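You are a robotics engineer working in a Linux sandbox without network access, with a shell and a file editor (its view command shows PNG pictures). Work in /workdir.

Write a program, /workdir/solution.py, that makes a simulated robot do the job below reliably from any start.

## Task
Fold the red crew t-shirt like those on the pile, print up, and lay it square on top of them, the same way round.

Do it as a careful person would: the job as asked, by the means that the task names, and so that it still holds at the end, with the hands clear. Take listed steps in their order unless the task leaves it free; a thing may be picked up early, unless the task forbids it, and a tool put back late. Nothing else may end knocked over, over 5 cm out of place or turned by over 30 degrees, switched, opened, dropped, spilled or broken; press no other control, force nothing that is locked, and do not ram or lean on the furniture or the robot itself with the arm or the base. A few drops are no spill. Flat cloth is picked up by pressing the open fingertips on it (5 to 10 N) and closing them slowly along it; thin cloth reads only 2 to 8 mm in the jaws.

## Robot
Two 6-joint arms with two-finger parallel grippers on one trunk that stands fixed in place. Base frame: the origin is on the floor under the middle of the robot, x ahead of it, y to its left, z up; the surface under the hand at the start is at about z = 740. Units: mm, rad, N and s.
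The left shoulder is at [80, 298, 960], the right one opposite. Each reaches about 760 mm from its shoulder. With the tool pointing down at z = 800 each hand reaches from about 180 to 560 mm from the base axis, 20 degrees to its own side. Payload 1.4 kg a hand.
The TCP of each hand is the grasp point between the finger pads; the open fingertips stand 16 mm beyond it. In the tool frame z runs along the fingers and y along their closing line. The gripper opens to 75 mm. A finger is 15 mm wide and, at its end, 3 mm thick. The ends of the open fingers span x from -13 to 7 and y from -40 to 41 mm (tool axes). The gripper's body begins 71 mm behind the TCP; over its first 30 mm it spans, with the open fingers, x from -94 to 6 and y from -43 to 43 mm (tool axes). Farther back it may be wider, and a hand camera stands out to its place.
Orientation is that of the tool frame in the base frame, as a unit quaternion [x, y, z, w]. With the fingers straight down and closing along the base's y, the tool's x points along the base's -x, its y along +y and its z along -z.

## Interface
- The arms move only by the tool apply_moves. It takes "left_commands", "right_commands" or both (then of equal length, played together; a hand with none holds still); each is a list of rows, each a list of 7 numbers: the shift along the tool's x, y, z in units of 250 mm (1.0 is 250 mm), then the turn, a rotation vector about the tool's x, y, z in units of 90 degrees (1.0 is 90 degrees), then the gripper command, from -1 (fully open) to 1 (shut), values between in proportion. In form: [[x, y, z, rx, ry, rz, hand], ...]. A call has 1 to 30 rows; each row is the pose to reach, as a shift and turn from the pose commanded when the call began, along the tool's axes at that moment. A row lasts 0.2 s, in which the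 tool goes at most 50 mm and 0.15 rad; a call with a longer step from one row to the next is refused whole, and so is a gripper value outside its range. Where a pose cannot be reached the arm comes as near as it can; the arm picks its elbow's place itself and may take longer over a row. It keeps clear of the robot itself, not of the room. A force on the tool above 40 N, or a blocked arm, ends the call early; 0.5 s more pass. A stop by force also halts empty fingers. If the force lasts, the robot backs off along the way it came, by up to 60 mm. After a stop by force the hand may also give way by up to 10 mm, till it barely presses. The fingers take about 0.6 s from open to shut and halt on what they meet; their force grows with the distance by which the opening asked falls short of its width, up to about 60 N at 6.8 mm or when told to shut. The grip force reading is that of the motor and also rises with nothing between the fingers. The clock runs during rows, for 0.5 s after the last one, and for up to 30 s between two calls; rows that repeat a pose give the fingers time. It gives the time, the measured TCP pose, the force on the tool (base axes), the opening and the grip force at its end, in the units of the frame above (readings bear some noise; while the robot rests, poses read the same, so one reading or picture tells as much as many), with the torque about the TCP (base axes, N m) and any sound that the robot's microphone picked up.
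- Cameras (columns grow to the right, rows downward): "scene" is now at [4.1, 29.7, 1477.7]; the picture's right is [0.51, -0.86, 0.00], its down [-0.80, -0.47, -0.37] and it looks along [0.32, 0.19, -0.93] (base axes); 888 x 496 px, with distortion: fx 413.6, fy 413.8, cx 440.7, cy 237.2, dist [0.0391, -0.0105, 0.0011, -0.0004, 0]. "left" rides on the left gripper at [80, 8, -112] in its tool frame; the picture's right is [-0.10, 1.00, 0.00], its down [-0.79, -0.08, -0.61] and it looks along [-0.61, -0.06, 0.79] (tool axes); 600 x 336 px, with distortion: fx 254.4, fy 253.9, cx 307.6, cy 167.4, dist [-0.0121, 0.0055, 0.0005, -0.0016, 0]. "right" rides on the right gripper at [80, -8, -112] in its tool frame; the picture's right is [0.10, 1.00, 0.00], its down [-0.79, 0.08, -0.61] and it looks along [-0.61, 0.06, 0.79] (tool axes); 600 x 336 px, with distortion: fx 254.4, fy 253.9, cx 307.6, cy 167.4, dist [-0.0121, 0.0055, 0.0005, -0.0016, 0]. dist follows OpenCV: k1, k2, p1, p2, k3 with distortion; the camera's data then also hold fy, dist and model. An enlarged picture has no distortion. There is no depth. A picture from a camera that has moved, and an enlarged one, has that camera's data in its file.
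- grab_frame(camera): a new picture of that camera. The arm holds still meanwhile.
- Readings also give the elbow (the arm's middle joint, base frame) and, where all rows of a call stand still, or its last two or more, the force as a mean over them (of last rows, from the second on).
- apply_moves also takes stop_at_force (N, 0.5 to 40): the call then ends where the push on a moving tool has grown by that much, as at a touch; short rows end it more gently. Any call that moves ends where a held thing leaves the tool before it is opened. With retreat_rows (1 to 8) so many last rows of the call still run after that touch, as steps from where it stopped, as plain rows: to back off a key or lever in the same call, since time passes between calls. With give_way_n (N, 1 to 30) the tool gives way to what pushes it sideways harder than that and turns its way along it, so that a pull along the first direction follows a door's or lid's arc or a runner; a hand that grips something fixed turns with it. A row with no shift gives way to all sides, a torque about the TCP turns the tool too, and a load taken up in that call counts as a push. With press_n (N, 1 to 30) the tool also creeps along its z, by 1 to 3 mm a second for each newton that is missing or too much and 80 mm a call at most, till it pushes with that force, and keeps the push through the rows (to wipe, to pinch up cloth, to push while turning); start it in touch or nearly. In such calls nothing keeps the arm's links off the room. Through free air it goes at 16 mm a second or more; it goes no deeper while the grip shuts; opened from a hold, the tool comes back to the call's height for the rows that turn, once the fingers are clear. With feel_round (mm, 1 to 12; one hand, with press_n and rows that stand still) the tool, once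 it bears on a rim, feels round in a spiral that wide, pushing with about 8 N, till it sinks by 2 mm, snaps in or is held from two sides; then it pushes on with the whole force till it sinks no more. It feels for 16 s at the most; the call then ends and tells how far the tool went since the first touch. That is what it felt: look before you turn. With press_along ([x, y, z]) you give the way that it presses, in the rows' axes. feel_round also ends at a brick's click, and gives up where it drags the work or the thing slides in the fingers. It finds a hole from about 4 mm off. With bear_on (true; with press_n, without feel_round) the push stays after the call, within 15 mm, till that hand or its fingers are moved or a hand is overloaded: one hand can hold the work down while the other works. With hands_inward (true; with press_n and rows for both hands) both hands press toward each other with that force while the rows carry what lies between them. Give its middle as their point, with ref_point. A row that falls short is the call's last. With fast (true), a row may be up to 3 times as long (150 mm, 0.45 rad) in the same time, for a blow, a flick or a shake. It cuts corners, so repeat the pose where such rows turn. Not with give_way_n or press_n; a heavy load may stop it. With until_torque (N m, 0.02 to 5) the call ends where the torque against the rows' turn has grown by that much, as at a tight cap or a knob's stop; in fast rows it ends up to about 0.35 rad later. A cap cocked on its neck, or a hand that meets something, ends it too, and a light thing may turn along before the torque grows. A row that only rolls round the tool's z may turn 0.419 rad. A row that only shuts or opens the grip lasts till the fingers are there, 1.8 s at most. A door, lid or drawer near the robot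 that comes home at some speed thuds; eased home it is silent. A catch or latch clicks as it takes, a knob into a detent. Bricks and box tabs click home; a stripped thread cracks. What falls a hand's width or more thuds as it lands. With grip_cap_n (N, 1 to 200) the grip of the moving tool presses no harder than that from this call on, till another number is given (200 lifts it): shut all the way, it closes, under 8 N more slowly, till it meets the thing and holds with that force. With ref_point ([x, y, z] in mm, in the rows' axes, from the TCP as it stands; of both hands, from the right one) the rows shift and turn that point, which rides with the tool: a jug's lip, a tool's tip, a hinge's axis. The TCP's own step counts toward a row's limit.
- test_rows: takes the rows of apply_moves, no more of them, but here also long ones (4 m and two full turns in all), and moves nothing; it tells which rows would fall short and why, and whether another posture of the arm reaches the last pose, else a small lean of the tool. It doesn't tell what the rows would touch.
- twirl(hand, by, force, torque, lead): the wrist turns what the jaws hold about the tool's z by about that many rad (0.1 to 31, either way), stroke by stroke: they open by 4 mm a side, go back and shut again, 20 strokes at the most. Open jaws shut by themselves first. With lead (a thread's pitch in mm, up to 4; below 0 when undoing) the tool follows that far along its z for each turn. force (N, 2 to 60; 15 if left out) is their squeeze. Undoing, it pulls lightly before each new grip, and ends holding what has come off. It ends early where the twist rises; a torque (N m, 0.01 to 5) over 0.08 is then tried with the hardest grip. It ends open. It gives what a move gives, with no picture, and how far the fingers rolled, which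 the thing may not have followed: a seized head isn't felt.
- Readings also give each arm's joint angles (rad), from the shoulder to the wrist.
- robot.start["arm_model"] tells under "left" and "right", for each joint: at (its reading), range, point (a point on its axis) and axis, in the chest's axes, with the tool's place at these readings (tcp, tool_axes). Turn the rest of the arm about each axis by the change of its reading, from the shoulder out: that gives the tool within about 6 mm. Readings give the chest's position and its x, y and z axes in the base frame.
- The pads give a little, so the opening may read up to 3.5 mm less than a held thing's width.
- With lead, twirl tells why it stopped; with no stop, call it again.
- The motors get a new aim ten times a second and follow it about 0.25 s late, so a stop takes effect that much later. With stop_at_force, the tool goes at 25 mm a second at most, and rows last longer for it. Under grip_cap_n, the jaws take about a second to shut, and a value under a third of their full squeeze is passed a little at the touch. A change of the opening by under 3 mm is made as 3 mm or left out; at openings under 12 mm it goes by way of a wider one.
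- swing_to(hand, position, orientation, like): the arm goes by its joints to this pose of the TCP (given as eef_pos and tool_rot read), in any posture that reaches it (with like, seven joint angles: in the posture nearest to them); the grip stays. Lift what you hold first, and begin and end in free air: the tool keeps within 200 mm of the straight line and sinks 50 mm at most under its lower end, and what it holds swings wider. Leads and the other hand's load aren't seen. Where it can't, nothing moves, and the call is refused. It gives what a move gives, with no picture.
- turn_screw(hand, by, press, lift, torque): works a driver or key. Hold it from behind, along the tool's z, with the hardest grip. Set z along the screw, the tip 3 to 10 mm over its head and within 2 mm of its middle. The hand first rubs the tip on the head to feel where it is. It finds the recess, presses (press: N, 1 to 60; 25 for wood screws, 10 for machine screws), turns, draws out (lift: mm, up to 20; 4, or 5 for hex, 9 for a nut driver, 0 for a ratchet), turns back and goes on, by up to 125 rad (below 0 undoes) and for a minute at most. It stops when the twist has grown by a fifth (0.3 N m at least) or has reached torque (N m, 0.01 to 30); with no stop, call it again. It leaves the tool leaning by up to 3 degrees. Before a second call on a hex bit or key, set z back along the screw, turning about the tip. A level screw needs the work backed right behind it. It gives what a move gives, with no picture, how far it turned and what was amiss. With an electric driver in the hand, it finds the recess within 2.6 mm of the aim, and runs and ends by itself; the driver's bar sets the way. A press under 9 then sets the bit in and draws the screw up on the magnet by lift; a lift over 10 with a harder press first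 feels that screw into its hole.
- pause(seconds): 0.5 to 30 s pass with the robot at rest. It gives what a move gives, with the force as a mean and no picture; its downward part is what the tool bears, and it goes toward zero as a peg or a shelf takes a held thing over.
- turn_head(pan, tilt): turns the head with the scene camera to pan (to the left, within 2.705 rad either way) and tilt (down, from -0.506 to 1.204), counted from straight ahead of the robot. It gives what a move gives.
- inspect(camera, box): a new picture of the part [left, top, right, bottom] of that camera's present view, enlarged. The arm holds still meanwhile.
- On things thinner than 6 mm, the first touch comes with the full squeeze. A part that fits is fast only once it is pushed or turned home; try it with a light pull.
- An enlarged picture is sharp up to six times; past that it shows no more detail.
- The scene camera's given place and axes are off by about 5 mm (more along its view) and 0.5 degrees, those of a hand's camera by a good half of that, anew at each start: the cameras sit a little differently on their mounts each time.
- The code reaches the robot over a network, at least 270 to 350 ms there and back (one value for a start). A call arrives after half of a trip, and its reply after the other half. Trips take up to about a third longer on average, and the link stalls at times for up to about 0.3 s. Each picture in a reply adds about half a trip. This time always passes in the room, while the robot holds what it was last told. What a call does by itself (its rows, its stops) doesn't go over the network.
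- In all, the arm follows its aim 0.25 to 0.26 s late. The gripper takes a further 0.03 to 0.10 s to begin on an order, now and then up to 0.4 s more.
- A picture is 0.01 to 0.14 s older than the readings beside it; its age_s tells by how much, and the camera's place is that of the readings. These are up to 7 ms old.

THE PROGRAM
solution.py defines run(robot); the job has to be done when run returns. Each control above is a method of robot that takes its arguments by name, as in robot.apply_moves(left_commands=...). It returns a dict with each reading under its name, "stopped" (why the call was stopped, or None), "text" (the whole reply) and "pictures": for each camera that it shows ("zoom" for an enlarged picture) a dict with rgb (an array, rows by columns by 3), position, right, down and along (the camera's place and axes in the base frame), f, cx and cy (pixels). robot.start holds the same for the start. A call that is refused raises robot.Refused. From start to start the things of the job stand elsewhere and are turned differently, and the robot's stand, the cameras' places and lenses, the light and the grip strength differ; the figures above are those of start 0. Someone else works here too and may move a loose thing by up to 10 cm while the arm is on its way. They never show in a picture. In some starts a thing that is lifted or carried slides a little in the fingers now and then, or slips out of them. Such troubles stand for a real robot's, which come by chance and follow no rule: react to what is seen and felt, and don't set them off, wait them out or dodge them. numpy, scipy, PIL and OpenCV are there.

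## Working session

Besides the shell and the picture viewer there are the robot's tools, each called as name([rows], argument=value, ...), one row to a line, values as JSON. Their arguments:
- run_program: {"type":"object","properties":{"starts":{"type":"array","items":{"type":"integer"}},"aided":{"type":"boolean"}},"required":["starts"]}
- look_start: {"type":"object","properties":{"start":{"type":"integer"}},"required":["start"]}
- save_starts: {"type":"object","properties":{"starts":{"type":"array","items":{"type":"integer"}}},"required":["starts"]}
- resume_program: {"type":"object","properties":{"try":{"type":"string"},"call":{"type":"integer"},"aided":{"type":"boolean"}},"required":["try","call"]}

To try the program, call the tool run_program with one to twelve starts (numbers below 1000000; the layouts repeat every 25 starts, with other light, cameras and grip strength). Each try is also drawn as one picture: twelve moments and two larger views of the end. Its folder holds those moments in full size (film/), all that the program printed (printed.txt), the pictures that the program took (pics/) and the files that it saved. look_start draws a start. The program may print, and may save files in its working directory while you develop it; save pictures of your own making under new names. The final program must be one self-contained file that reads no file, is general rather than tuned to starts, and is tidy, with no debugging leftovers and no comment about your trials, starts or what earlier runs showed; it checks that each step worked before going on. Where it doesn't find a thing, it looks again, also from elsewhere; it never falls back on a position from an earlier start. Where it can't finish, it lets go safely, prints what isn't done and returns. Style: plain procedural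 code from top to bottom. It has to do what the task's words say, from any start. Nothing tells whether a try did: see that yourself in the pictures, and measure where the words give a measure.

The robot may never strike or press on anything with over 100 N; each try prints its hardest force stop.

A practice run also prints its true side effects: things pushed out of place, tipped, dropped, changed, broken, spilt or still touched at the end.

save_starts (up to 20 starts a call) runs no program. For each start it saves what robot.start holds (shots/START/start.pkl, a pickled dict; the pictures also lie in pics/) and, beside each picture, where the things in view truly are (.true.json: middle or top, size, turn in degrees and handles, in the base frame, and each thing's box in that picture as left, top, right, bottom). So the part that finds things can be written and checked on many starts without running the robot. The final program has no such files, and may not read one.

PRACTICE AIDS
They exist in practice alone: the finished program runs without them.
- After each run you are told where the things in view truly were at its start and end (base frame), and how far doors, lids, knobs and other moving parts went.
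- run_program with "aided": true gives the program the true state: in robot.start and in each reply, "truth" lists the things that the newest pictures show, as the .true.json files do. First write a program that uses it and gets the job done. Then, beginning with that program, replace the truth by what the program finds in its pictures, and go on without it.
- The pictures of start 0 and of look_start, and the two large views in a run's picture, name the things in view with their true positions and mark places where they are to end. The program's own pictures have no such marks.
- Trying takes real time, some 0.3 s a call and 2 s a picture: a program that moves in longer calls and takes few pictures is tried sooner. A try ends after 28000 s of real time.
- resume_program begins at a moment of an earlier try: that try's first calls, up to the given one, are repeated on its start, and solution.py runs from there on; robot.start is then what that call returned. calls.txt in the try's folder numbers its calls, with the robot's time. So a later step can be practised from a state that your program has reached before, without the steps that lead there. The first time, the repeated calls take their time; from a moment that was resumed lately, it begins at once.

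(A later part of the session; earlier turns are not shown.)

```bash
cd /workdir; cat dev/e4.py; cat dev/t4.py; cat dev/fake.py; cat dev/tops.py dev/nth.py dev/mont.py
```

```text
HALF = 138.0
COLLAR = np.array([(0, 20), (30, 19), (55, 14), (76, 4), (94, 18), (115, 28), (140, 38), (165, 48), (190, 59)], float)

def pile_edge(pile):
    return max((pile[0] + a * 190 * pile[1] + 150 * left_of(pile[1]))[1] for a in (-1, 1))

def outline(mask):
    contour = max(cv2.findContours(mask.astype(np.uint8), cv2.RETR_EXTERNAL, cv2.CHAIN_APPROX_NONE)[0], key=len)[:, 0]
    return GRID[contour[:, 1], contour[:, 0]]

def hem_corners(shirt, emblem, up):
    edge = outline(shirt)
    share = cv2.filter2D(shirt.astype(np.float32), -1, disc(40) / disc(40).sum())
    cells = np.round((GRID[0, 0] - edge) / CELL).astype(int)
    sharp = edge[share[cells[:, 0], cells[:, 1]] < 0.37]
    corners = {}
    for h in HANDS:
        out = SIDE[h] * left_of(up)
        side = sharp[(sharp - emblem) @ out > 20]
        tip = side[np.argmax(side @ (0.15 * out - up))]
        near = side[np.linalg.norm(side - tip, axis=1) < 35]
        cells = np.round((GRID[0, 0] - near) / CELL).astype(int)
        tip = near[np.argmin(share[cells[:, 0], cells[:, 1]])]
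        cloth = GRID[shirt & (np.linalg.norm(GRID - tip, axis=-1) < 40)]
        corners[h] = tip, unit(cloth.mean(0) - tip), len(cloth) * CELL ** 2 / (np.pi * 1600)
    return corners

def find_collar(shirt, down):
    """The point between the neck's tips, the way from there to the hem, and the misfit of the shoulder line."""
    depth = np.abs(ndimage.distance_transform_edt(shirt) - ndimage.distance_transform_edt(~shirt)) * CELL
    points = GRID[shirt]
    start = np.percentile(points @ down, 0.3) * down + np.median(points @ left_of(down)) * left_of(down)
    shifts = start + np.array([a * down + b * left_of(down) for a in range(-50, 31, 2) for b in range(-70, 71, 2)])
    line = np.vstack([COLLAR, COLLAR[1:] * [-1, 1]])
    best = None
    for turn in range(-20, 21):
        way = heading(angle_of(down) + turn)
        cells = (GRID[0, 0] - (shifts[:, None] + line[:, :1] * left_of(way) + line[:, 1:] * way)) / CELL
        misfit = np.minimum(ndimage.map_coordinates(depth, np.moveaxis(cells, -1, 0), order=1, cval=30.0), 20.0).mean(1)
        if best is None or misfit.min() < best[2]:
            best = shifts[misfit.argmin()], way, misfit.min()
    say('collar', best)
    return best

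def lay_face_down(robot, pile, shirt, mark):
    emblem, up = mark
    corners = hem_corners(shirt, emblem, up)
    say('corners', corners)
    spots = {}
    for h, (tip, inward, share) in corners.items():
        if inward @ up > 0.88:
            spots[h] = tip + 20 * inward, angle_of(inward), inward
        else:
            along = heading(angle_of(inward) + SIDE[h] * 45)
            spots[h] = tip + 2 * along - 18 * SIDE[h] * left_of(along), angle_of(along) - SIDE[h] * 90, inward
    pinch(robot, spots, opening=46)
    middle = max(pile_edge(pile) + 300, 0)
    way = [(430, 222, 1150), (440, 225, 1445)]
    if P['v'] == 0:
        way += [(285, 225, 1425), (285, 225, 1370), (330, 225, 1280), (560, 225, 1080), (770, 215, 890), (770, 150, 850), (750, 75, 820), (745, 65, 785)]
    elif P['v'] == 1:
        way += [(285, 225, 1425), (285, 225, 1370), (350, 225, 1290), (620, 225, 1085), (730, 225, 990), (690, 225, 955), (610, 225, 890), (620, 225, 845), (760, 225, 775)]
    else:
        way += [(285, 225, 1425), (285, 225, 1370), (350, 225, 1290), (620, 225, 1085), (790, 225, 920), (780, 225, 860), (670, 225, 775)]
    ways = {}
    for h in HANDS:
        p = tip_of(h)
        yaw = yaw_of(h)
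        ways[h] = [(max(p[0] + 20, 290), p[1], TABLE + 115, yaw)] + [(*within_reach(h, x, middle + SIDE[h] * s, z), yaw * 0.8) for x, s, z in way]
    carry(robot, {h: w[:3] for h, w in ways.items()})
    snap(robot)
    carry(robot, {h: w[3:8] for h, w in ways.items()}, step=48)
    snap(robot)
    carry(robot, {h: w[8:] for h, w in ways.items()}, step=30)
    snap(robot)
    let_go(robot, HANDS)
    park(robot)

def within_reach(hand, x, y, z):
    most = np.interp(z, [770, 870], [712, 757])
    return min(x, 60 + np.sqrt(most ** 2 - (y - 300 * SIDE[hand]) ** 2)), y, z

def fold_in(robot, shirt, neck, down, stations):
    spots, reach = {}, {}
    for h, station in stations.items():
        out = SIDE[h] * left_of(down)
        reach[h] = run_length(shirt, neck + station * down, out)
        if reach[h] > HALF + 22:
            spots[h] = neck + station * down + (reach[h] - 10) * out, angle_of(down), -out
    say('fold_in', stations, reach)
    if not spots:
        return
    pinch(robot, spots)
    for h in spots:
        out = SIDE[h] * left_of(down)
        radius = reach[h] - 18 - HALF
        p, yaw = tip_of(h), yaw_of(h)
        travel = 2 * radius + 14
        carry(robot, {h: [(*(p[:2] - out * travel * a), TABLE + max(radius * b + 8, 25), yaw) for a, b in ((0.1, 0.45), (0.3, 0.8), (0.5, 0.9), (0.7, 0.8), (0.9, 0.45), (1.0, 0.0))]}, step=35)
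        log('folded')
        let_go(robot, [h], 24)
        park(robot, [h])

def take_shoulders(robot, shirt, neck, down):
    spots = {}
    for h in HANDS:
        out = SIDE[h] * left_of(down)
        side = min(run_length(shirt, neck + 75 * down, out), HALF + 10)
        inner = neck + 100 * down + (side - 24) * out
        top = run_length(shirt, inner, -down)
        say('shoulder', h, side, 100 - top)
        spots[h] = inner - (top - 20) * down, angle_of(down), unit(down - 0.3 * out)
    pinch(robot, spots, opening=40)

def half_fold(robot, pile, shirt, neck, down):
    take_shoulders(robot, shirt, neck, down)
    half = np.linalg.norm(aim['left'][0] - aim['right'][0]) / 2
    middle = (neck + 300 * down)[1]
    def go(way, step=35):
        carry(robot, {h: [(x, middle + SIDE[h] * half, TABLE + z - 10, 0) for x, z in way] for h in HANDS}, step=step)
    x0 = max(aim['left'][0][0], aim['right'][0][0])
    if P['v'] == 0:
        go([(x0 + 30, 120), (x0 + 100, 260), (300, 300), (235, 290)])
        snap(robot)
        go([(330, 320), (480, 240), (600, 120), (660, 35)])
    else:
        if P['v'] == 1:
            go([(x0 + 20, 120), (250, 200), (215, 215)])
            snap(robot)
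            go([(270, 190), (350, 130), (420, 40)])
        else:
            go([(x0 + 60, 150), (520, 420), (600, 660)])
            snap(robot)
            go([(630, 630), (600, 570), (420, 420), (215, 270)])
            snap(robot)
            go([(260, 230), (370, 150), (450, 40)])
        held = {h: measured(h) for h in HANDS}
        let_go(robot, HANDS, 24)
        park(robot)
        shirt = find_shirt(photo(robot), pile)[0]
        fold_hem(robot, shirt, middle)
        photo(robot)
        pinch(robot, {h: (held[h][0][:2] - [8, 0], 0, np.array([-1.0, 0])) for h in HANDS}, opening=40, surface=TABLE + 18)
        go([(400, 130), (330, 260), (340, 310)])
        snap(robot)
        go([(480, 240), (600, 120), (660, 35)])
    snap(robot)
    let_go(robot, HANDS, 24)
    park(robot)

def fold_hem(robot, shirt, middle):
    points = GRID[morph(shirt, cv2.MORPH_OPEN, 6)]
    spots = {}
    for h in HANDS:
        corner = points[np.argmax(points @ [1.0, SIDE[h]])]
        spots[h] = corner - [24, SIDE[h] * 12], 0, unit([-1.0, -SIDE[h]])
    pinch(robot, spots)
    ways = {}
    for h in HANDS:
        x, y = tip_of(h)[:2]
        far = 700 if P['v'] == 1 else x
        ways[h] = [((x + far) / 2, y, TABLE + 70, 0), (far, y - SIDE[h] * 25, TABLE + 75, 0), (far, middle + SIDE[h] * 135, TABLE + 100, 0), (far, middle + SIDE[h] * 55, TABLE + 35, 0)]
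    carry(robot, ways, step=30)
    let_go(robot, HANDS, 24)
    park(robot)

def onto_pile(robot, pile, shirt, mark):
    up = mark[1] if mark else np.array([1.0, 0.0])
    centre = GRID[shirt].mean(0)
    way = unit(pile[0] - centre)
    turn = angle_of(pile[1]) - angle_of(up)
    pull = heading(angle_of(way) - turn)
    edge = centre + run_length(shirt, centre, pull) * pull
    spot = edge + 14 * left_of(up)
    say('drag', centre, way, turn, spot)
    pinch(robot, {'right': (spot, angle_of(up), left_of(up))}, opening=60)
    end = pile[0] + np.linalg.norm(spot - centre) * heading(angle_of(spot - centre) + turn)
    yaw = yaw_of('right')
    carry(robot, {'right': [(*(spot + 0.05 * (end - spot)), TABLE + P['high'], yaw), (*(spot + 0.5 * (end - spot)), TABLE + P['high'], yaw + turn / 2)]}, step=25)
    photo(robot)
    carry(robot, {'right': [(*(spot + 0.85 * (end - spot)), PILE_TOP + 35, yaw + turn), (*end, PILE_TOP + 14, yaw + turn)]}, step=25)
    let_go(robot, ['right'], 40)
    park(robot)

def run(robot):
    note(robot.start)
    for h in HANDS:
        aim[h], grip[h] = measured(h), 75.0
    v = int(round(robot.start['pictures']['scene']['f'] * 10))
    P['v'] = v % 3
    P['high'] = (85, 115)[v % 2]
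    say(P)
    park(robot)
    robot.turn_head(pan=0.0, tilt=1.0)
    now['head'] = robot.grab_frame(camera='scene')['pictures']['scene']
    try:
        picture = photo(robot)
        pile = find_pile(picture)
        lay_face_down(robot, pile, *find_shirt(picture, pile))
        shirt = find_shirt(photo(robot), pile)[0]
        neck, down, _ = find_collar(shirt, np.array([1.0, 0.0]))
        fold_in(robot, shirt, neck, down, {h: 180 for h in HANDS})
        shirt = find_shirt(photo(robot), pile)[0]
        fold_in(robot, shirt, neck, down, {h: min(410, 620 - neck[0]) for h in HANDS})
        shirt = find_shirt(photo(robot), pile)[0]
        half_fold(robot, pile, shirt, neck, down)
        onto_pile(robot, pile, *find_shirt(photo(robot), pile))
        photo(robot)
    except Exception as e:
        import traceback; say(traceback.format_exc()); print(repr(e))
import sys,os,glob,pickle; sys.path.insert(0,'/workdir/dev'); os.chdir('/tmp'); sys.argv=sys.argv[:1]
src=open('/workdir/dev/fake.py').read().replace("S.run(r)","test(S,r)")
exec(src)
from tv import load
def test(S,r):
    S.say=print; S.log_extra=lambda r:None; S.holds=lambda h:True
    S.note(r.start)
    for h in S.HANDS: S.aim[h],S.grip[h]=S.measured(h),75.
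    pic=load(glob.glob(f'/workdir/runs/006_start{N}/pics/00[45]_zoom.png')[0]); pic.setdefault('f',pic.get('fx'))
    pile=S.find_pile(pic); S.P['v']=V; S.P['high']=100
    S.photo=lambda r:pic
    S.park(r); e=S.pile_edge(pile); X=np.array([1.,0]); m=max(e+300,0)
    S.lay_face_down(r,pile,*S.find_shirt(pic,pile))
    nx=200 if V==0 else 270
    neck=np.array([nx,m])
    S.fold_in(r,S.rectangle(neck+330*X,X,330,300),neck,X,{h:180 for h in S.HANDS})
    S.fold_in(r,S.rectangle(neck+330*X,X,330,200),neck,X,{h:min(410,620-nx) for h in S.HANDS})
    S.find_shirt=lambda *a:(S.rectangle(np.array([420,m]),X,200,230),None)
    S.half_fold(r,pile,S.rectangle(neck+350*X,X,320,140),neck,X)
    S.onto_pile(r,pile,S.rectangle(np.array([500,m]),X,180,140),None)
for N,V in ((8,0),(4,0),(4,1),(4,2),(8,1),(3,2),(13,0)):
    print('=====',N,V)
    try: run(N)
    except Exception as e: print('EXC',repr(e))
print({s:int(round(pickle.load(open(f'/workdir/shots/{s}/start.pkl','rb'))['pictures']['scene']['f']*10))%3 for s in range(20)})
"""kinematic dry run: checks row lengths and reach"""
import sys,pickle,importlib.util,numpy as np
from scipy.spatial.transform import Rotation as Rot
def run(start):
    spec=importlib.util.spec_from_file_location('s','/workdir/solution.py'); S=importlib.util.module_from_spec(spec); spec.loader.exec_module(S)
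    class R:
        Refused=RuntimeError
        def __init__(s):
            s.start=pickle.load(open(f'/workdir/shots/{start}/start.pkl','rb')); s.d=dict(s.start)
        def rep(s,dt=0.5):
            s.d['time_s']+=dt; d=dict(s.d); d['pictures']=dict(d['pictures'],zoom=d['pictures']['scene']); return d
        def apply_moves(s,**k):
            n=0
            for h in S.HANDS:
                rows=k.get(h+'_commands')
                if not rows: continue
                n=len(rows)
                p0=np.array(s.d[h+'_eef_pos']);R0=Rot.from_quat(s.d[h+'_tool_rot']); lp,lR=p0,R0; worst=(9,None)
                for r in rows:
                    p=p0+R0.apply(np.array(r[:3])*250);Rr=R0*Rot.from_rotvec(np.array(r[3:6])*np.pi/2)
                    f=3 if k.get('fast') else 1
                    assert np.linalg.norm(p-lp)<=50*f and (lR.inv()*Rr).magnitude()<=.15*f,(p,lp)
                    lp,lR=p,Rr
                    q,room=S.joints(h,p,Rr.as_matrix())
                    if room<worst[0]: worst=(room,p.round(),q)
                    cam=p+Rr.apply([80,0,-112])
                    if cam[2]<762 or (cam[0]<190 and abs(cam[1])<435 and 850<cam[2]<915): print('  !! camera',h,cam.round())
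                if worst[0]<0.02: print('  !! reach',h,worst)
                s.d[h+'_eef_pos']=[round(float(v),1) for v in p];s.d[h+'_tool_rot']=list(Rr.as_quat())
            return s.rep(n*.2+.9)
        def swing_to(s,hand,position,orientation,**k):
            s.d[hand+'_eef_pos']=position;s.d[hand+'_tool_rot']=orientation; return s.rep(2)
        def __getattr__(s,n): return lambda **k: s.rep()
    r=R(); S.log=lambda t:None; S.run(r); print('start',start,'time',r.d['time_s'])
for a in sys.argv[1:]: run(int(a))
import sys,glob,cv2,numpy as np,os
sys.path.insert(0,'/workdir/dev')
from tv import *
box=[float(v) for v in os.environ.get('B','130,830,-350,500').split(',')]; res=float(os.environ.get('R',1.4)); C=int(os.environ.get('C',3)); Z=float(os.environ.get('Z',744))
fs=[f for p in sys.argv[1:] for f in sorted(glob.glob(f'/workdir/runs/{p}.png'))]
ims=[]
for f in fs:
    c=load(f); im=top(c,Z,*box,res=res,grid=False); r=im[...,2].astype(float); m=r>1.5*im[...,1]+6
    g=170/np.percentile(r[m],80) if m.any() else 1
    im=top(c,Z,*box,res=res,gain=g); cv2.putText(im,f.split('/')[-3][4:]+' '+f.split('/')[-1][:3],(30,30),0,.55,(255,0,0),2); ims.append(im)
while len(ims)%C: ims.append(ims[0]*0)
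cv2.imwrite(os.environ.get('O','/tmp/a.png'),np.vstack([np.hstack(ims[i:i+C]) for i in range(0,len(ims),C)]))
import sys,glob,os,subprocess
# usage: nth.py run 'starts' 'indices' [kind]
run,starts,idx=sys.argv[1:4]; kind=sys.argv[4] if len(sys.argv)>4 else 'zoom'
out=[]
ss=starts.split(',') if starts!='*' else sorted((d.split('start')[1] for d in glob.glob(f'/workdir/runs/{run}_start*')),key=lambda s:int(s.split('_')[0]))
for s in ss:
    fs=[f for f in sorted(glob.glob(f'/workdir/runs/{run}_start{s}/pics/*_{kind}.png')) if '/000_' not in f]
    for i in idx.split(','):
        out.append(fs[min(int(i),len(fs)-1)][len('/workdir/runs/'):-4])
subprocess.run(['python3','/workdir/dev/tops.py',*out])
import sys,glob,cv2,numpy as np,os
sys.path.insert(0,'/workdir/dev')
run=sys.argv[1]; pat=sys.argv[2:] or ['*']
fs=sorted(set(f for p in pat for f in glob.glob(f'/workdir/runs/{run}/pics/{p}.png') if '/000_' not in f))
ims=[]; C=int(os.environ.get('C',4)); W=int(os.environ.get('W',390))
for f in fs:
    im=cv2.imread(f)
    if 'scene' in f: im=im[0:440,100:760]
    im=cv2.resize(im,(W,W*2//3),interpolation=cv2.INTER_AREA); im=np.clip(im*1.3,0,255).astype(np.uint8)
    cv2.putText(im,f.split('/')[-3][4:]+' '+f.split('/')[-1][:-4],(3,14),0,.5,(0,255,255),1); ims.append(im)
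while len(ims)%C: ims.append(ims[0]*0)
cv2.imwrite('/tmp/a.png',np.vstack([np.hstack(ims[i:i+C]) for i in range(0,len(ims),C)]))
```

View /workdir/start0/pics/000_scene.png

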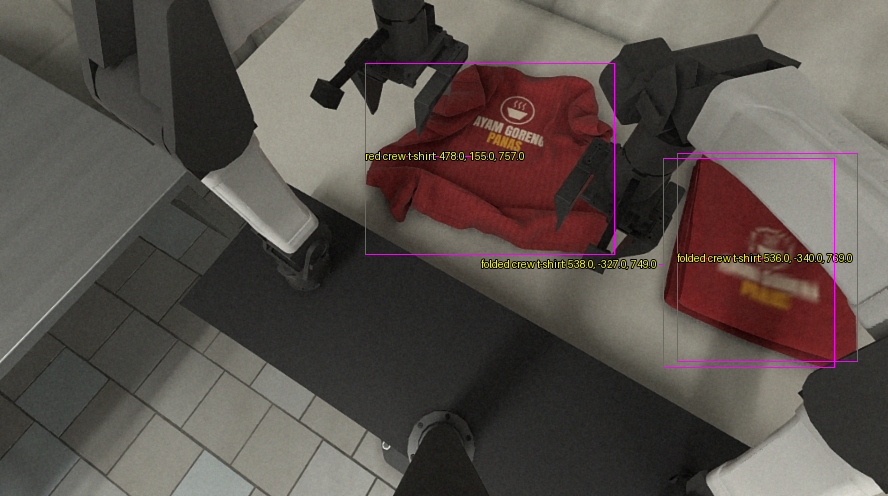

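```bash
cd /workdir; ls runs; B=130,900,-750,560 R=2.4 C=3 python3 dev/nth.py 006 '*' 0; cp /tmp/a.png /tmp/b.png;  B=130,900,-750,560 R=2.4 C=3 python3 dev/nth.py 006 '*' 1
```

```text
002_start0
003_start0
005_start0
005_start25
005_start50
005_start75
006_start0
006_start1
006_start11
006_start13
006_start18
006_start2
006_start3
006_start4
006_start5
006_start7
006_start8
006_start9
007_start0
007_start1
007_start10
007_start13
007_start14
007_start2
007_start3
007_start4
007_start5
007_start7
007_start8
007_start9
```

View /tmp/b.png

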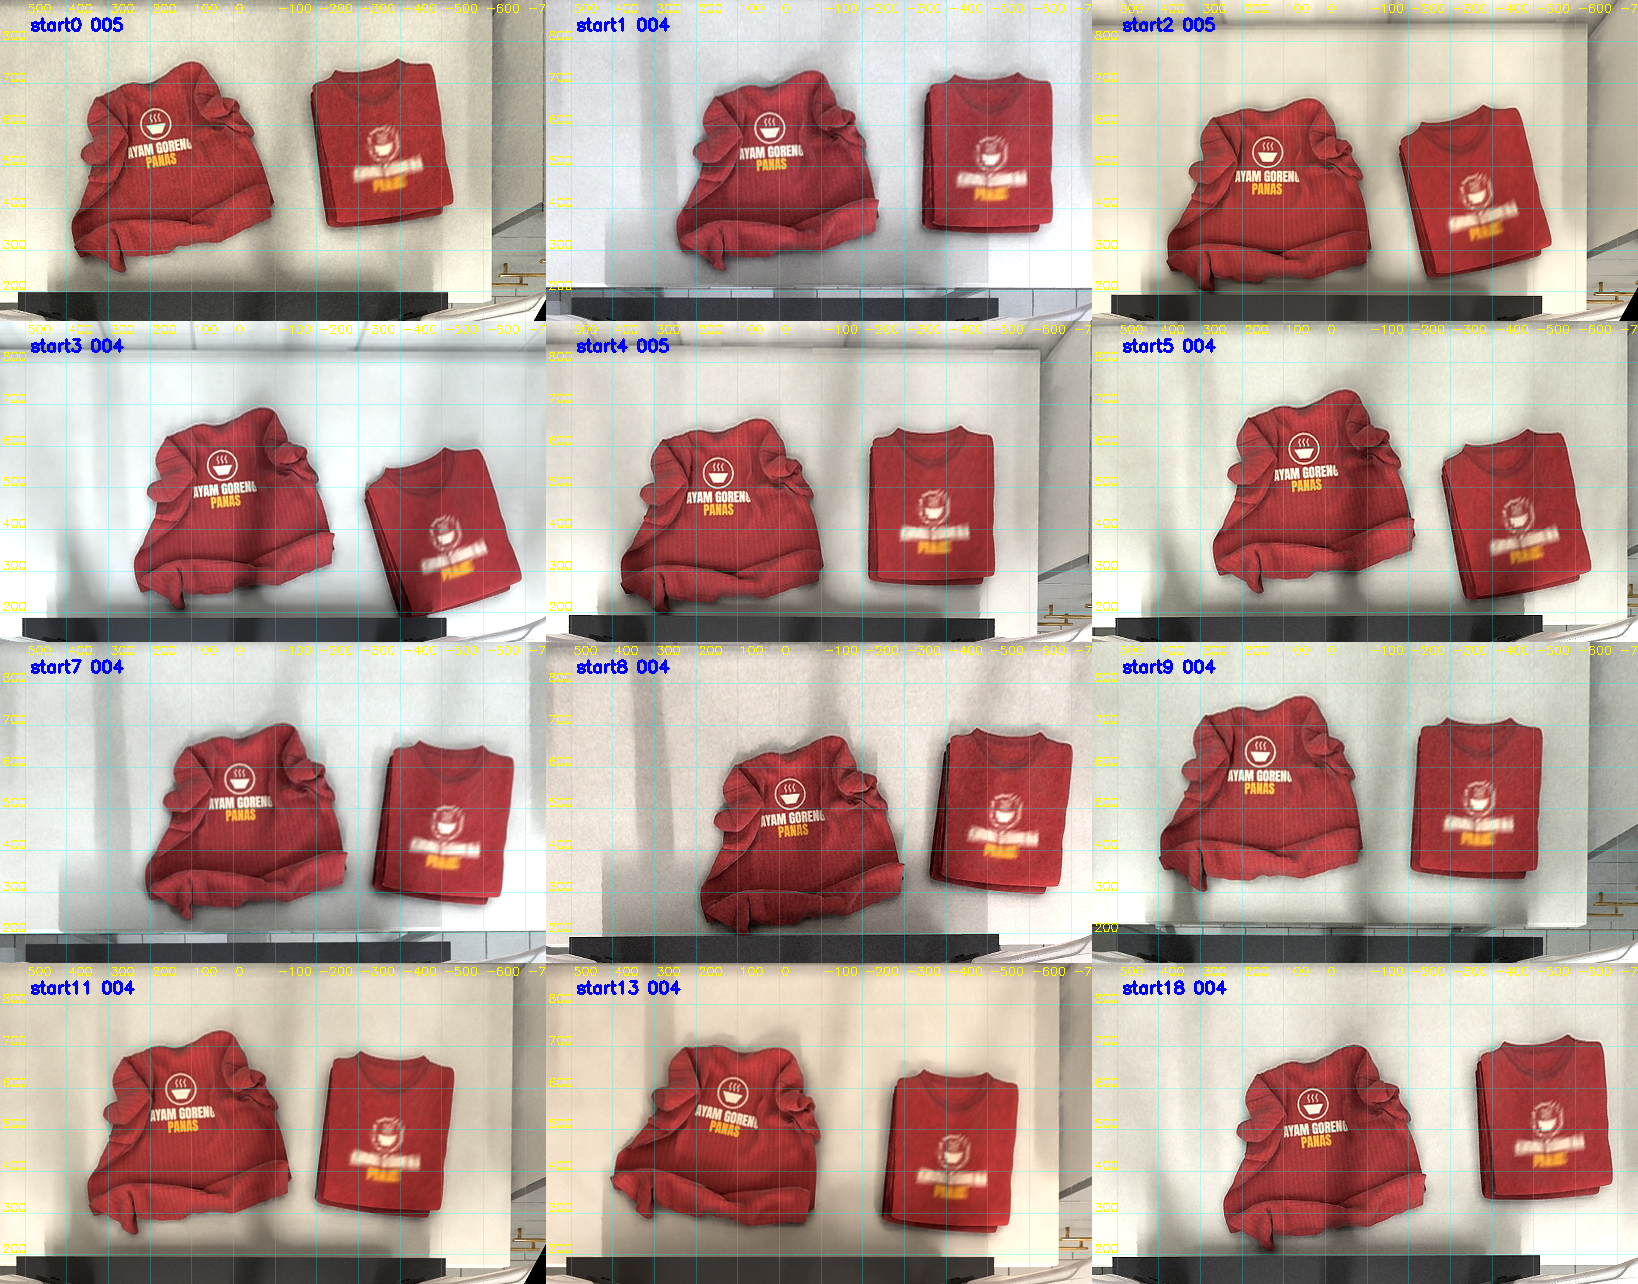

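View /tmp/a.png

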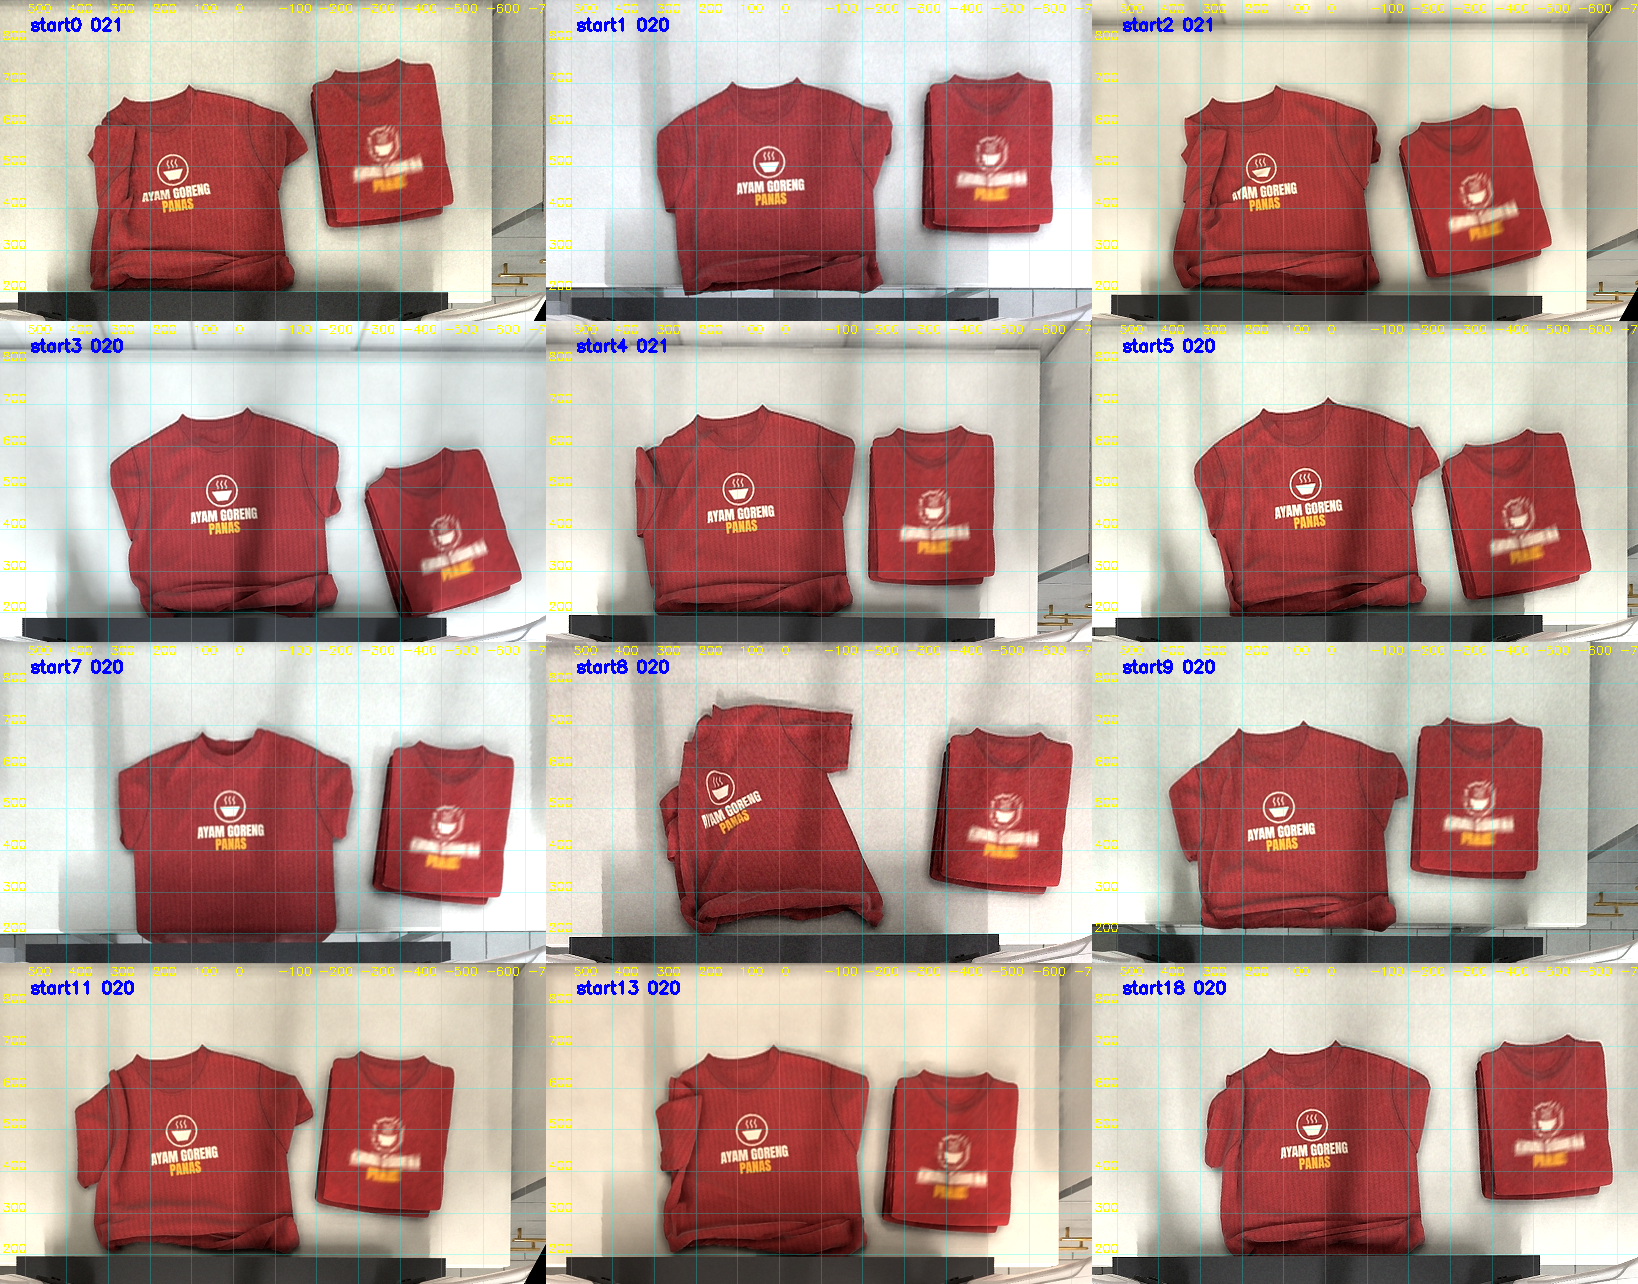

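```bash
cd /workdir; grep -h -A3 "^pinch" runs/007_start{0,1,2}/log.txt | cut -c1-210 | head -90; sed -n 1,30p runs/007_start0/calls.txt | cut -c1-250
```

```text
pinch {'left': (([265., 276.]), 32, (32, 0)), 'right': (([380., -72.]), 103, (103, 0))}
[11s/17] carry | l (274,275,893) e(-3,-0,3) F(-1,-1,-1) w46.0 g0 | r (380,-75,895) e(-1,0,5) F(-2,-3,-0) w46.0 g0
[13s/20] hover | l (265,275,819) e(2,-0,4) F(2,1,0) w46.0 g0 | r (380,-75,823) e(-0,-0,6) F(1,0,0) w46.0 g0
[22s/321] closed | l (254,274,759) e(0,-2,4) F(-0,0,0) w4.7 g11 | r (380,-76,764) e(12,8,19) F(1,1,7) w4.4 g13
--
pinch {'left': (([448., 418.]), 6, (6, 0)), 'right': (([501., -82.]), 6, (6, 4))}
[51s/820] carry | l (445,414,891) e(0,-3,1) F(-6,-2,-1) w41.6 g0 | r (499,-77,897) e(3,6,7) F(-6,-3,-2) w41.9 g0
[52s/822] hover | l (448,414,822) e(3,-3,5) F(-2,0,1) w41.6 g0 | r (500,-79,824) e(3,3,7) F(7,3,0) w41.9 g0
[61s/1029] closed | l (445,410,760) e(14,-2,16) F(1,0,6) w3.6 g12 | r (493,-78,759) e(12,12,23) F(1,1,6) w3.6 g11
--
pinch {'right': (([641., -18.]), 6, (6, 40))}
[87s/1459] carry | l (118,556,1002) e(-0,1,0) F(-1,-2,-1) w23.7 g0 | r (625,-24,890) e(-4,-1,6) F(-9,-4,-2) w42.4 g0
[88s/1460] hover | l (118,556,1002) e(-0,1,0) F(-0,-3,-1) w23.7 g0 | r (624,-19,816) e(-4,0,2) F(-9,-6,1) w42.4 g0
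[101s/1719] closed | l (118,556,1002) e(0,1,0) F(-1,-1,-0) w23.7 g0 | r (632,-7,766) e(32,23,61) F(-2,-1,9) w3.6 g16
--
pinch {'left': (([345., 294.]), 6, (6, 0)), 'right': (([363.,  47.]), 6, (6, 0))}
[117s/1934] carry | l (343,295,890) e(1,1,-0) F(-2,-1,-1) w39.5 g0 | r (357,45,895) e(-3,-1,5) F(-6,-6,-2) w39.5 g0
[118s/1937] hover | l (349,295,817) e(7,1,2) F(-0,0,1) w39.5 g0 | r (357,46,825) e(-2,0,7) F(0,1,0) w39.5 g0
[128s/2178] closed | l (346,291,760) e(15,-3,8) F(1,1,6) w3.1 g18 | r (354,46,762) e(5,12,23) F(1,0,7) w4.2 g36
--
pinch {'left': (([620., 358.]), 0, (0, 20)), 'right': (([660.,  58.]), 0, None)}
Traceback (most recent call last):
  File "solution.py", line 614, in run
    half_fold(robot, pile, shirt, neck, down)
--
pinch {'left': (([270., 145.]), 26, (26, 0)), 'right': (([ 348., -210.]), 96, (96, 0))}
[10s/18] carry | l (277,145,890) e(-0,1,-0) F(-4,2,-0) w46.1 g0 | r (347,-213,892) e(-1,0,2) F(-3,-2,-1) w46.1 g0
[12s/20] hover | l (271,144,817) e(4,0,2) F(2,-1,1) w46.1 g0 | r (349,-210,818) e(1,3,3) F(1,-0,2) w46.1 g0
[21s/276] closed | l (266,147,756) e(7,-4,4) F(-0,-0,2) w4.8 g12 | r (351,-212,760) e(14,4,9) F(1,0,5) w4.6 g11
--
pinch {'left': (([450., 315.]), -3, (-3, 0)), 'right': (([ 422., -223.]), -3, (-3, 0))}
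[52s/903] carry | l (450,312,893) e(2,-3,3) F(-6,-0,-1) w42.5 g0 | r (418,-221,897) e(-1,2,7) F(-5,-1,-2) w42.5 g0
[54s/904] hover | l (449,313,822) e(2,-3,6) F(1,0,1) w42.5 g0 | r (420,-221,825) e(1,2,9) F(1,-0,1) w42.5 g0
[67s/1162] closed | l (441,310,758) e(8,-5,13) F(-1,-0,4) w4.3 g58 | r (411,-220,759) e(5,6,13) F(0,1,3) w2.4 g7
--
pinch {'right': (([ 610., -149.]), -3, (-3, 22))}
[93s/1590] carry | l (118,557,1000) e(-0,-1,0) F(0,-2,-0) w24.2 g0 | r (600,-150,892) e(-1,0,5) F(-8,-2,-2) w42.2 g0
[95s/1592] hover | l (119,557,1000) e(-0,-1,0) F(-1,-1,-1) w24.2 g0 | r (602,-148,820) e(0,-0,4) F(-11,-4,-0) w42.2 g0
[108s/1837] closed | l (119,557,1000) e(0,-0,0) F(1,-0,-0) w24.2 g0 | r (599,-145,757) e(22,9,34) F(-0,1,6) w4.3 g18
--
pinch {'left': (([314., 143.]), -3, (-3, 0)), 'right': (([302., -81.]), -3, (-3, 0))}
[121s/2014] carry | l (309,143,893) e(-2,-1,3) F(-3,2,-1) w40.3 g0 | r (301,-83,894) e(1,-3,4) F(-4,-4,-1) w40.1 g0
[122s/2016] hover | l (312,140,820) e(1,-3,5) F(0,0,1) w40.3 g0 | r (304,-81,822) e(5,-1,6) F(-3,-2,1) w40.1 g0
[136s/2285] closed | l (304,140,758) e(3,-10,7) F(-0,0,2) w4.3 g58 | r (301,-82,760) e(11,8,11) F(1,1,6) w2.6 g8
--
pinch {'left': (([678., 202.]), 0, (0, 34)), 'right': (([ 582., -136.]), 0, (0, 16))}
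[162s/2775] carry | l (664,203,891) e(-1,-0,6) F(5,-0,2) w42.0 g0 | r (574,-138,889) e(-0,-1,1) F(9,2,2) w42.5 g0
[163s/2776] hover | l (666,201,818) e(-1,-1,2) F(-11,3,0) w42.0 g0 | r (575,-135,820) e(1,1,3) F(7,2,1) w42.5 g0
[177s/2976] closed | l (671,195,762) e(34,-10,51) F(-3,0,7) w3.1 g12 | r (573,-131,758) e(21,11,31) F(-1,-0,7) w2.4 g10
--
pinch {'left': (([437., 135.]), 0, (0, 0)), 'right': (([442., -81.]), 0, (0, 0))}
[192s/3124] carry | l (436,138,912) e(2,3,4) F(-6,3,-2) w40.3 g0 | r (435,-79,914) e(-4,1,6) F(-7,-4,-3) w40.3 g0
[193s/3126] hover | l (437,137,842) e(3,2,7) F(-0,0,1) w40.3 g0 | r (437,-77,842) e(-2,4,7) F(7,4,-0) w40.3 g0
[207s/3348] closed | l (423,142,767) e(2,1,5) F(0,-0,1) w2.9 g10 | r (427,-82,768) e(1,6,9) F(-2,-0,2) w4.3 g59
--
pinch {'right': (([ 532., -145.]), 0, (0, 4))}
[226s/3569] carry | l (117,558,1000) e(-0,0,0) F(-1,-1,-2) w23.8 g0 | r (526,-144,896) e(-0,2,7) F(-9,-3,-2) w60.2 g0
[228s/3573] hover | l (118,558,1000) e(0,0,0) F(-1,-2,-1) w23.8 g0 | r (525,-145,821) e(-2,0,4) F(6,2,1) w60.2 g0
[241s/3792] closed | l (118,558,1000) e(0,1,-0) F(0,-1,-0) w23.8 g0 | r (526,-139,762) e(15,11,26) F(-2,0,5) w3.8 g13
--
pinch {'left': (([218., 269.]), -15, (-15, 24)), 'right': (([272., -76.]), 89, (89, 0))}
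[11s/15] carry | l (275,272,890) e(-3,2,0) F(-3,2,0) w46.0 g0 | r (282,-79,896) e(2,0,6) F(-4,-4,-1) w46.0 g0
[12s/18] hover | l (219,270,815) e(-2,2,1) F(1,1,-0) w46.0 g0 | r (275,-76,822) e(2,4,6) F(1,0,0) w46.0 g0
[17s/163] closed | l (218,270,764) e(-5,3,9) F(0,-0,6) w5.0 g59 | r (271,-78,762) e(7,9,12) F(-0,1,5) w2.5 g59
--
pinch {'right': (([523.,  32.]), 17, (17, 22))}
[46s/669] carry | l (118,560,998) e(0,-0,1) F(-0,-2,-0) w29.8 g0 | r (512,28,892) e(-2,1,5) F(-1,-1,-1) w42.2 g0
[48s/670] hover | l (118,560,998) e(0,-0,1) F(1,-1,-1) w29.8 g0 | r (511,27,826) e(-3,-2,9) F(7,5,-1) w42.2 g0
[52s/746] closed | l (118,560,998) e(0,0,1) F(-1,-1,0) w29.8 g0 | r (509,34,762) e(16,18,39) F(0,0,7) w2.8 g60
--
pinch {'right': (([674.,  70.]), 17, None)}
Traceback (most recent call last):
  File "solution.py", line 612, in run
    fold_in(robot, shirt, neck, down, {h: min(410, 620 - neck[0]) for h in HANDS})
1 3.5 s apply_moves
2 5.2 s turn_head
3 5.6 s grab_frame
4 6.1 s inspect
5 11.3 s apply_moves
6 12.6 s apply_moves
7 12.9 s grab_frame
8 13.4 s grab_frame
9 22.4 s apply_moves
10 23.7 s apply_moves
11 28.6 s apply_moves
12 29.1 s grab_frame
13 35.4 s apply_moves
14 35.8 s grab_frame
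15 38.4 s apply_moves
16 38.8 s grab_frame
17 40.3 s apply_moves
18 41.8 s apply_moves
19 46.9 s apply_moves
20 47.2 s inspect
21 51.0 s apply_moves
22 52.4 s apply_moves
23 52.9 s grab_frame
24 53.3 s grab_frame
25 61.4 s apply_moves
26 62.9 s apply_moves
27 65.2 s apply_moves
28 66.5 s apply_moves
29 68.0 s apply_moves
30 71.2 s apply_moves
```

```bash
cd /workdir; cat shots/1/pics/*scene*.true.json | head -60; B=280,740,-620,-240 R=0.6 C=2 Z=779 python3 dev/nth.py 006 1,7 0; cp /tmp/a.png /tmp/b.png; B=230,760,-240,330 R=0.65 C=2 python3 dev/nth.py 006 1,5 0
```

```text
{"time_s": 0.0, "things": [{"name": "red crew t-shirt", "centre": [481.0, 16.0, 757.0], "corners": [[344.0, -218.0, 750.0], [681.0, -108.0, 754.0], [616.0, 189.0, 746.0], [295.0, 242.0, 746.0]], "top_z": 803.0, "own_corners": [[251.0, 149.0, 742.0], [354.0, -213.0, 742.0], [595.0, -166.0, 766.0], [508.0, 197.0, 753.0]], "lies_open": 0.45, "neck": [658.0, 28.0, 742.0], "box": [305, 108, 543, 304]}, {"name": "folded crew t-shirt", "centre": [527.0, -475.0, 769.0], "size": [286.0, 372.0, 20.0], "yaw": -89.0, "tilt": 0, "foot_top_z": [760.0, 779.0], "box": [588, 100, 732, 237]}, {"name": "folded crew t-shirt", "centre": [532.0, -471.0, 749.0], "size": [286.0, 372.0, 20.0], "yaw": -92.0, "tilt": 0, "foot_top_z": [736.0, 762.0], "box": [582, 184, 714, 243]}]}
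```

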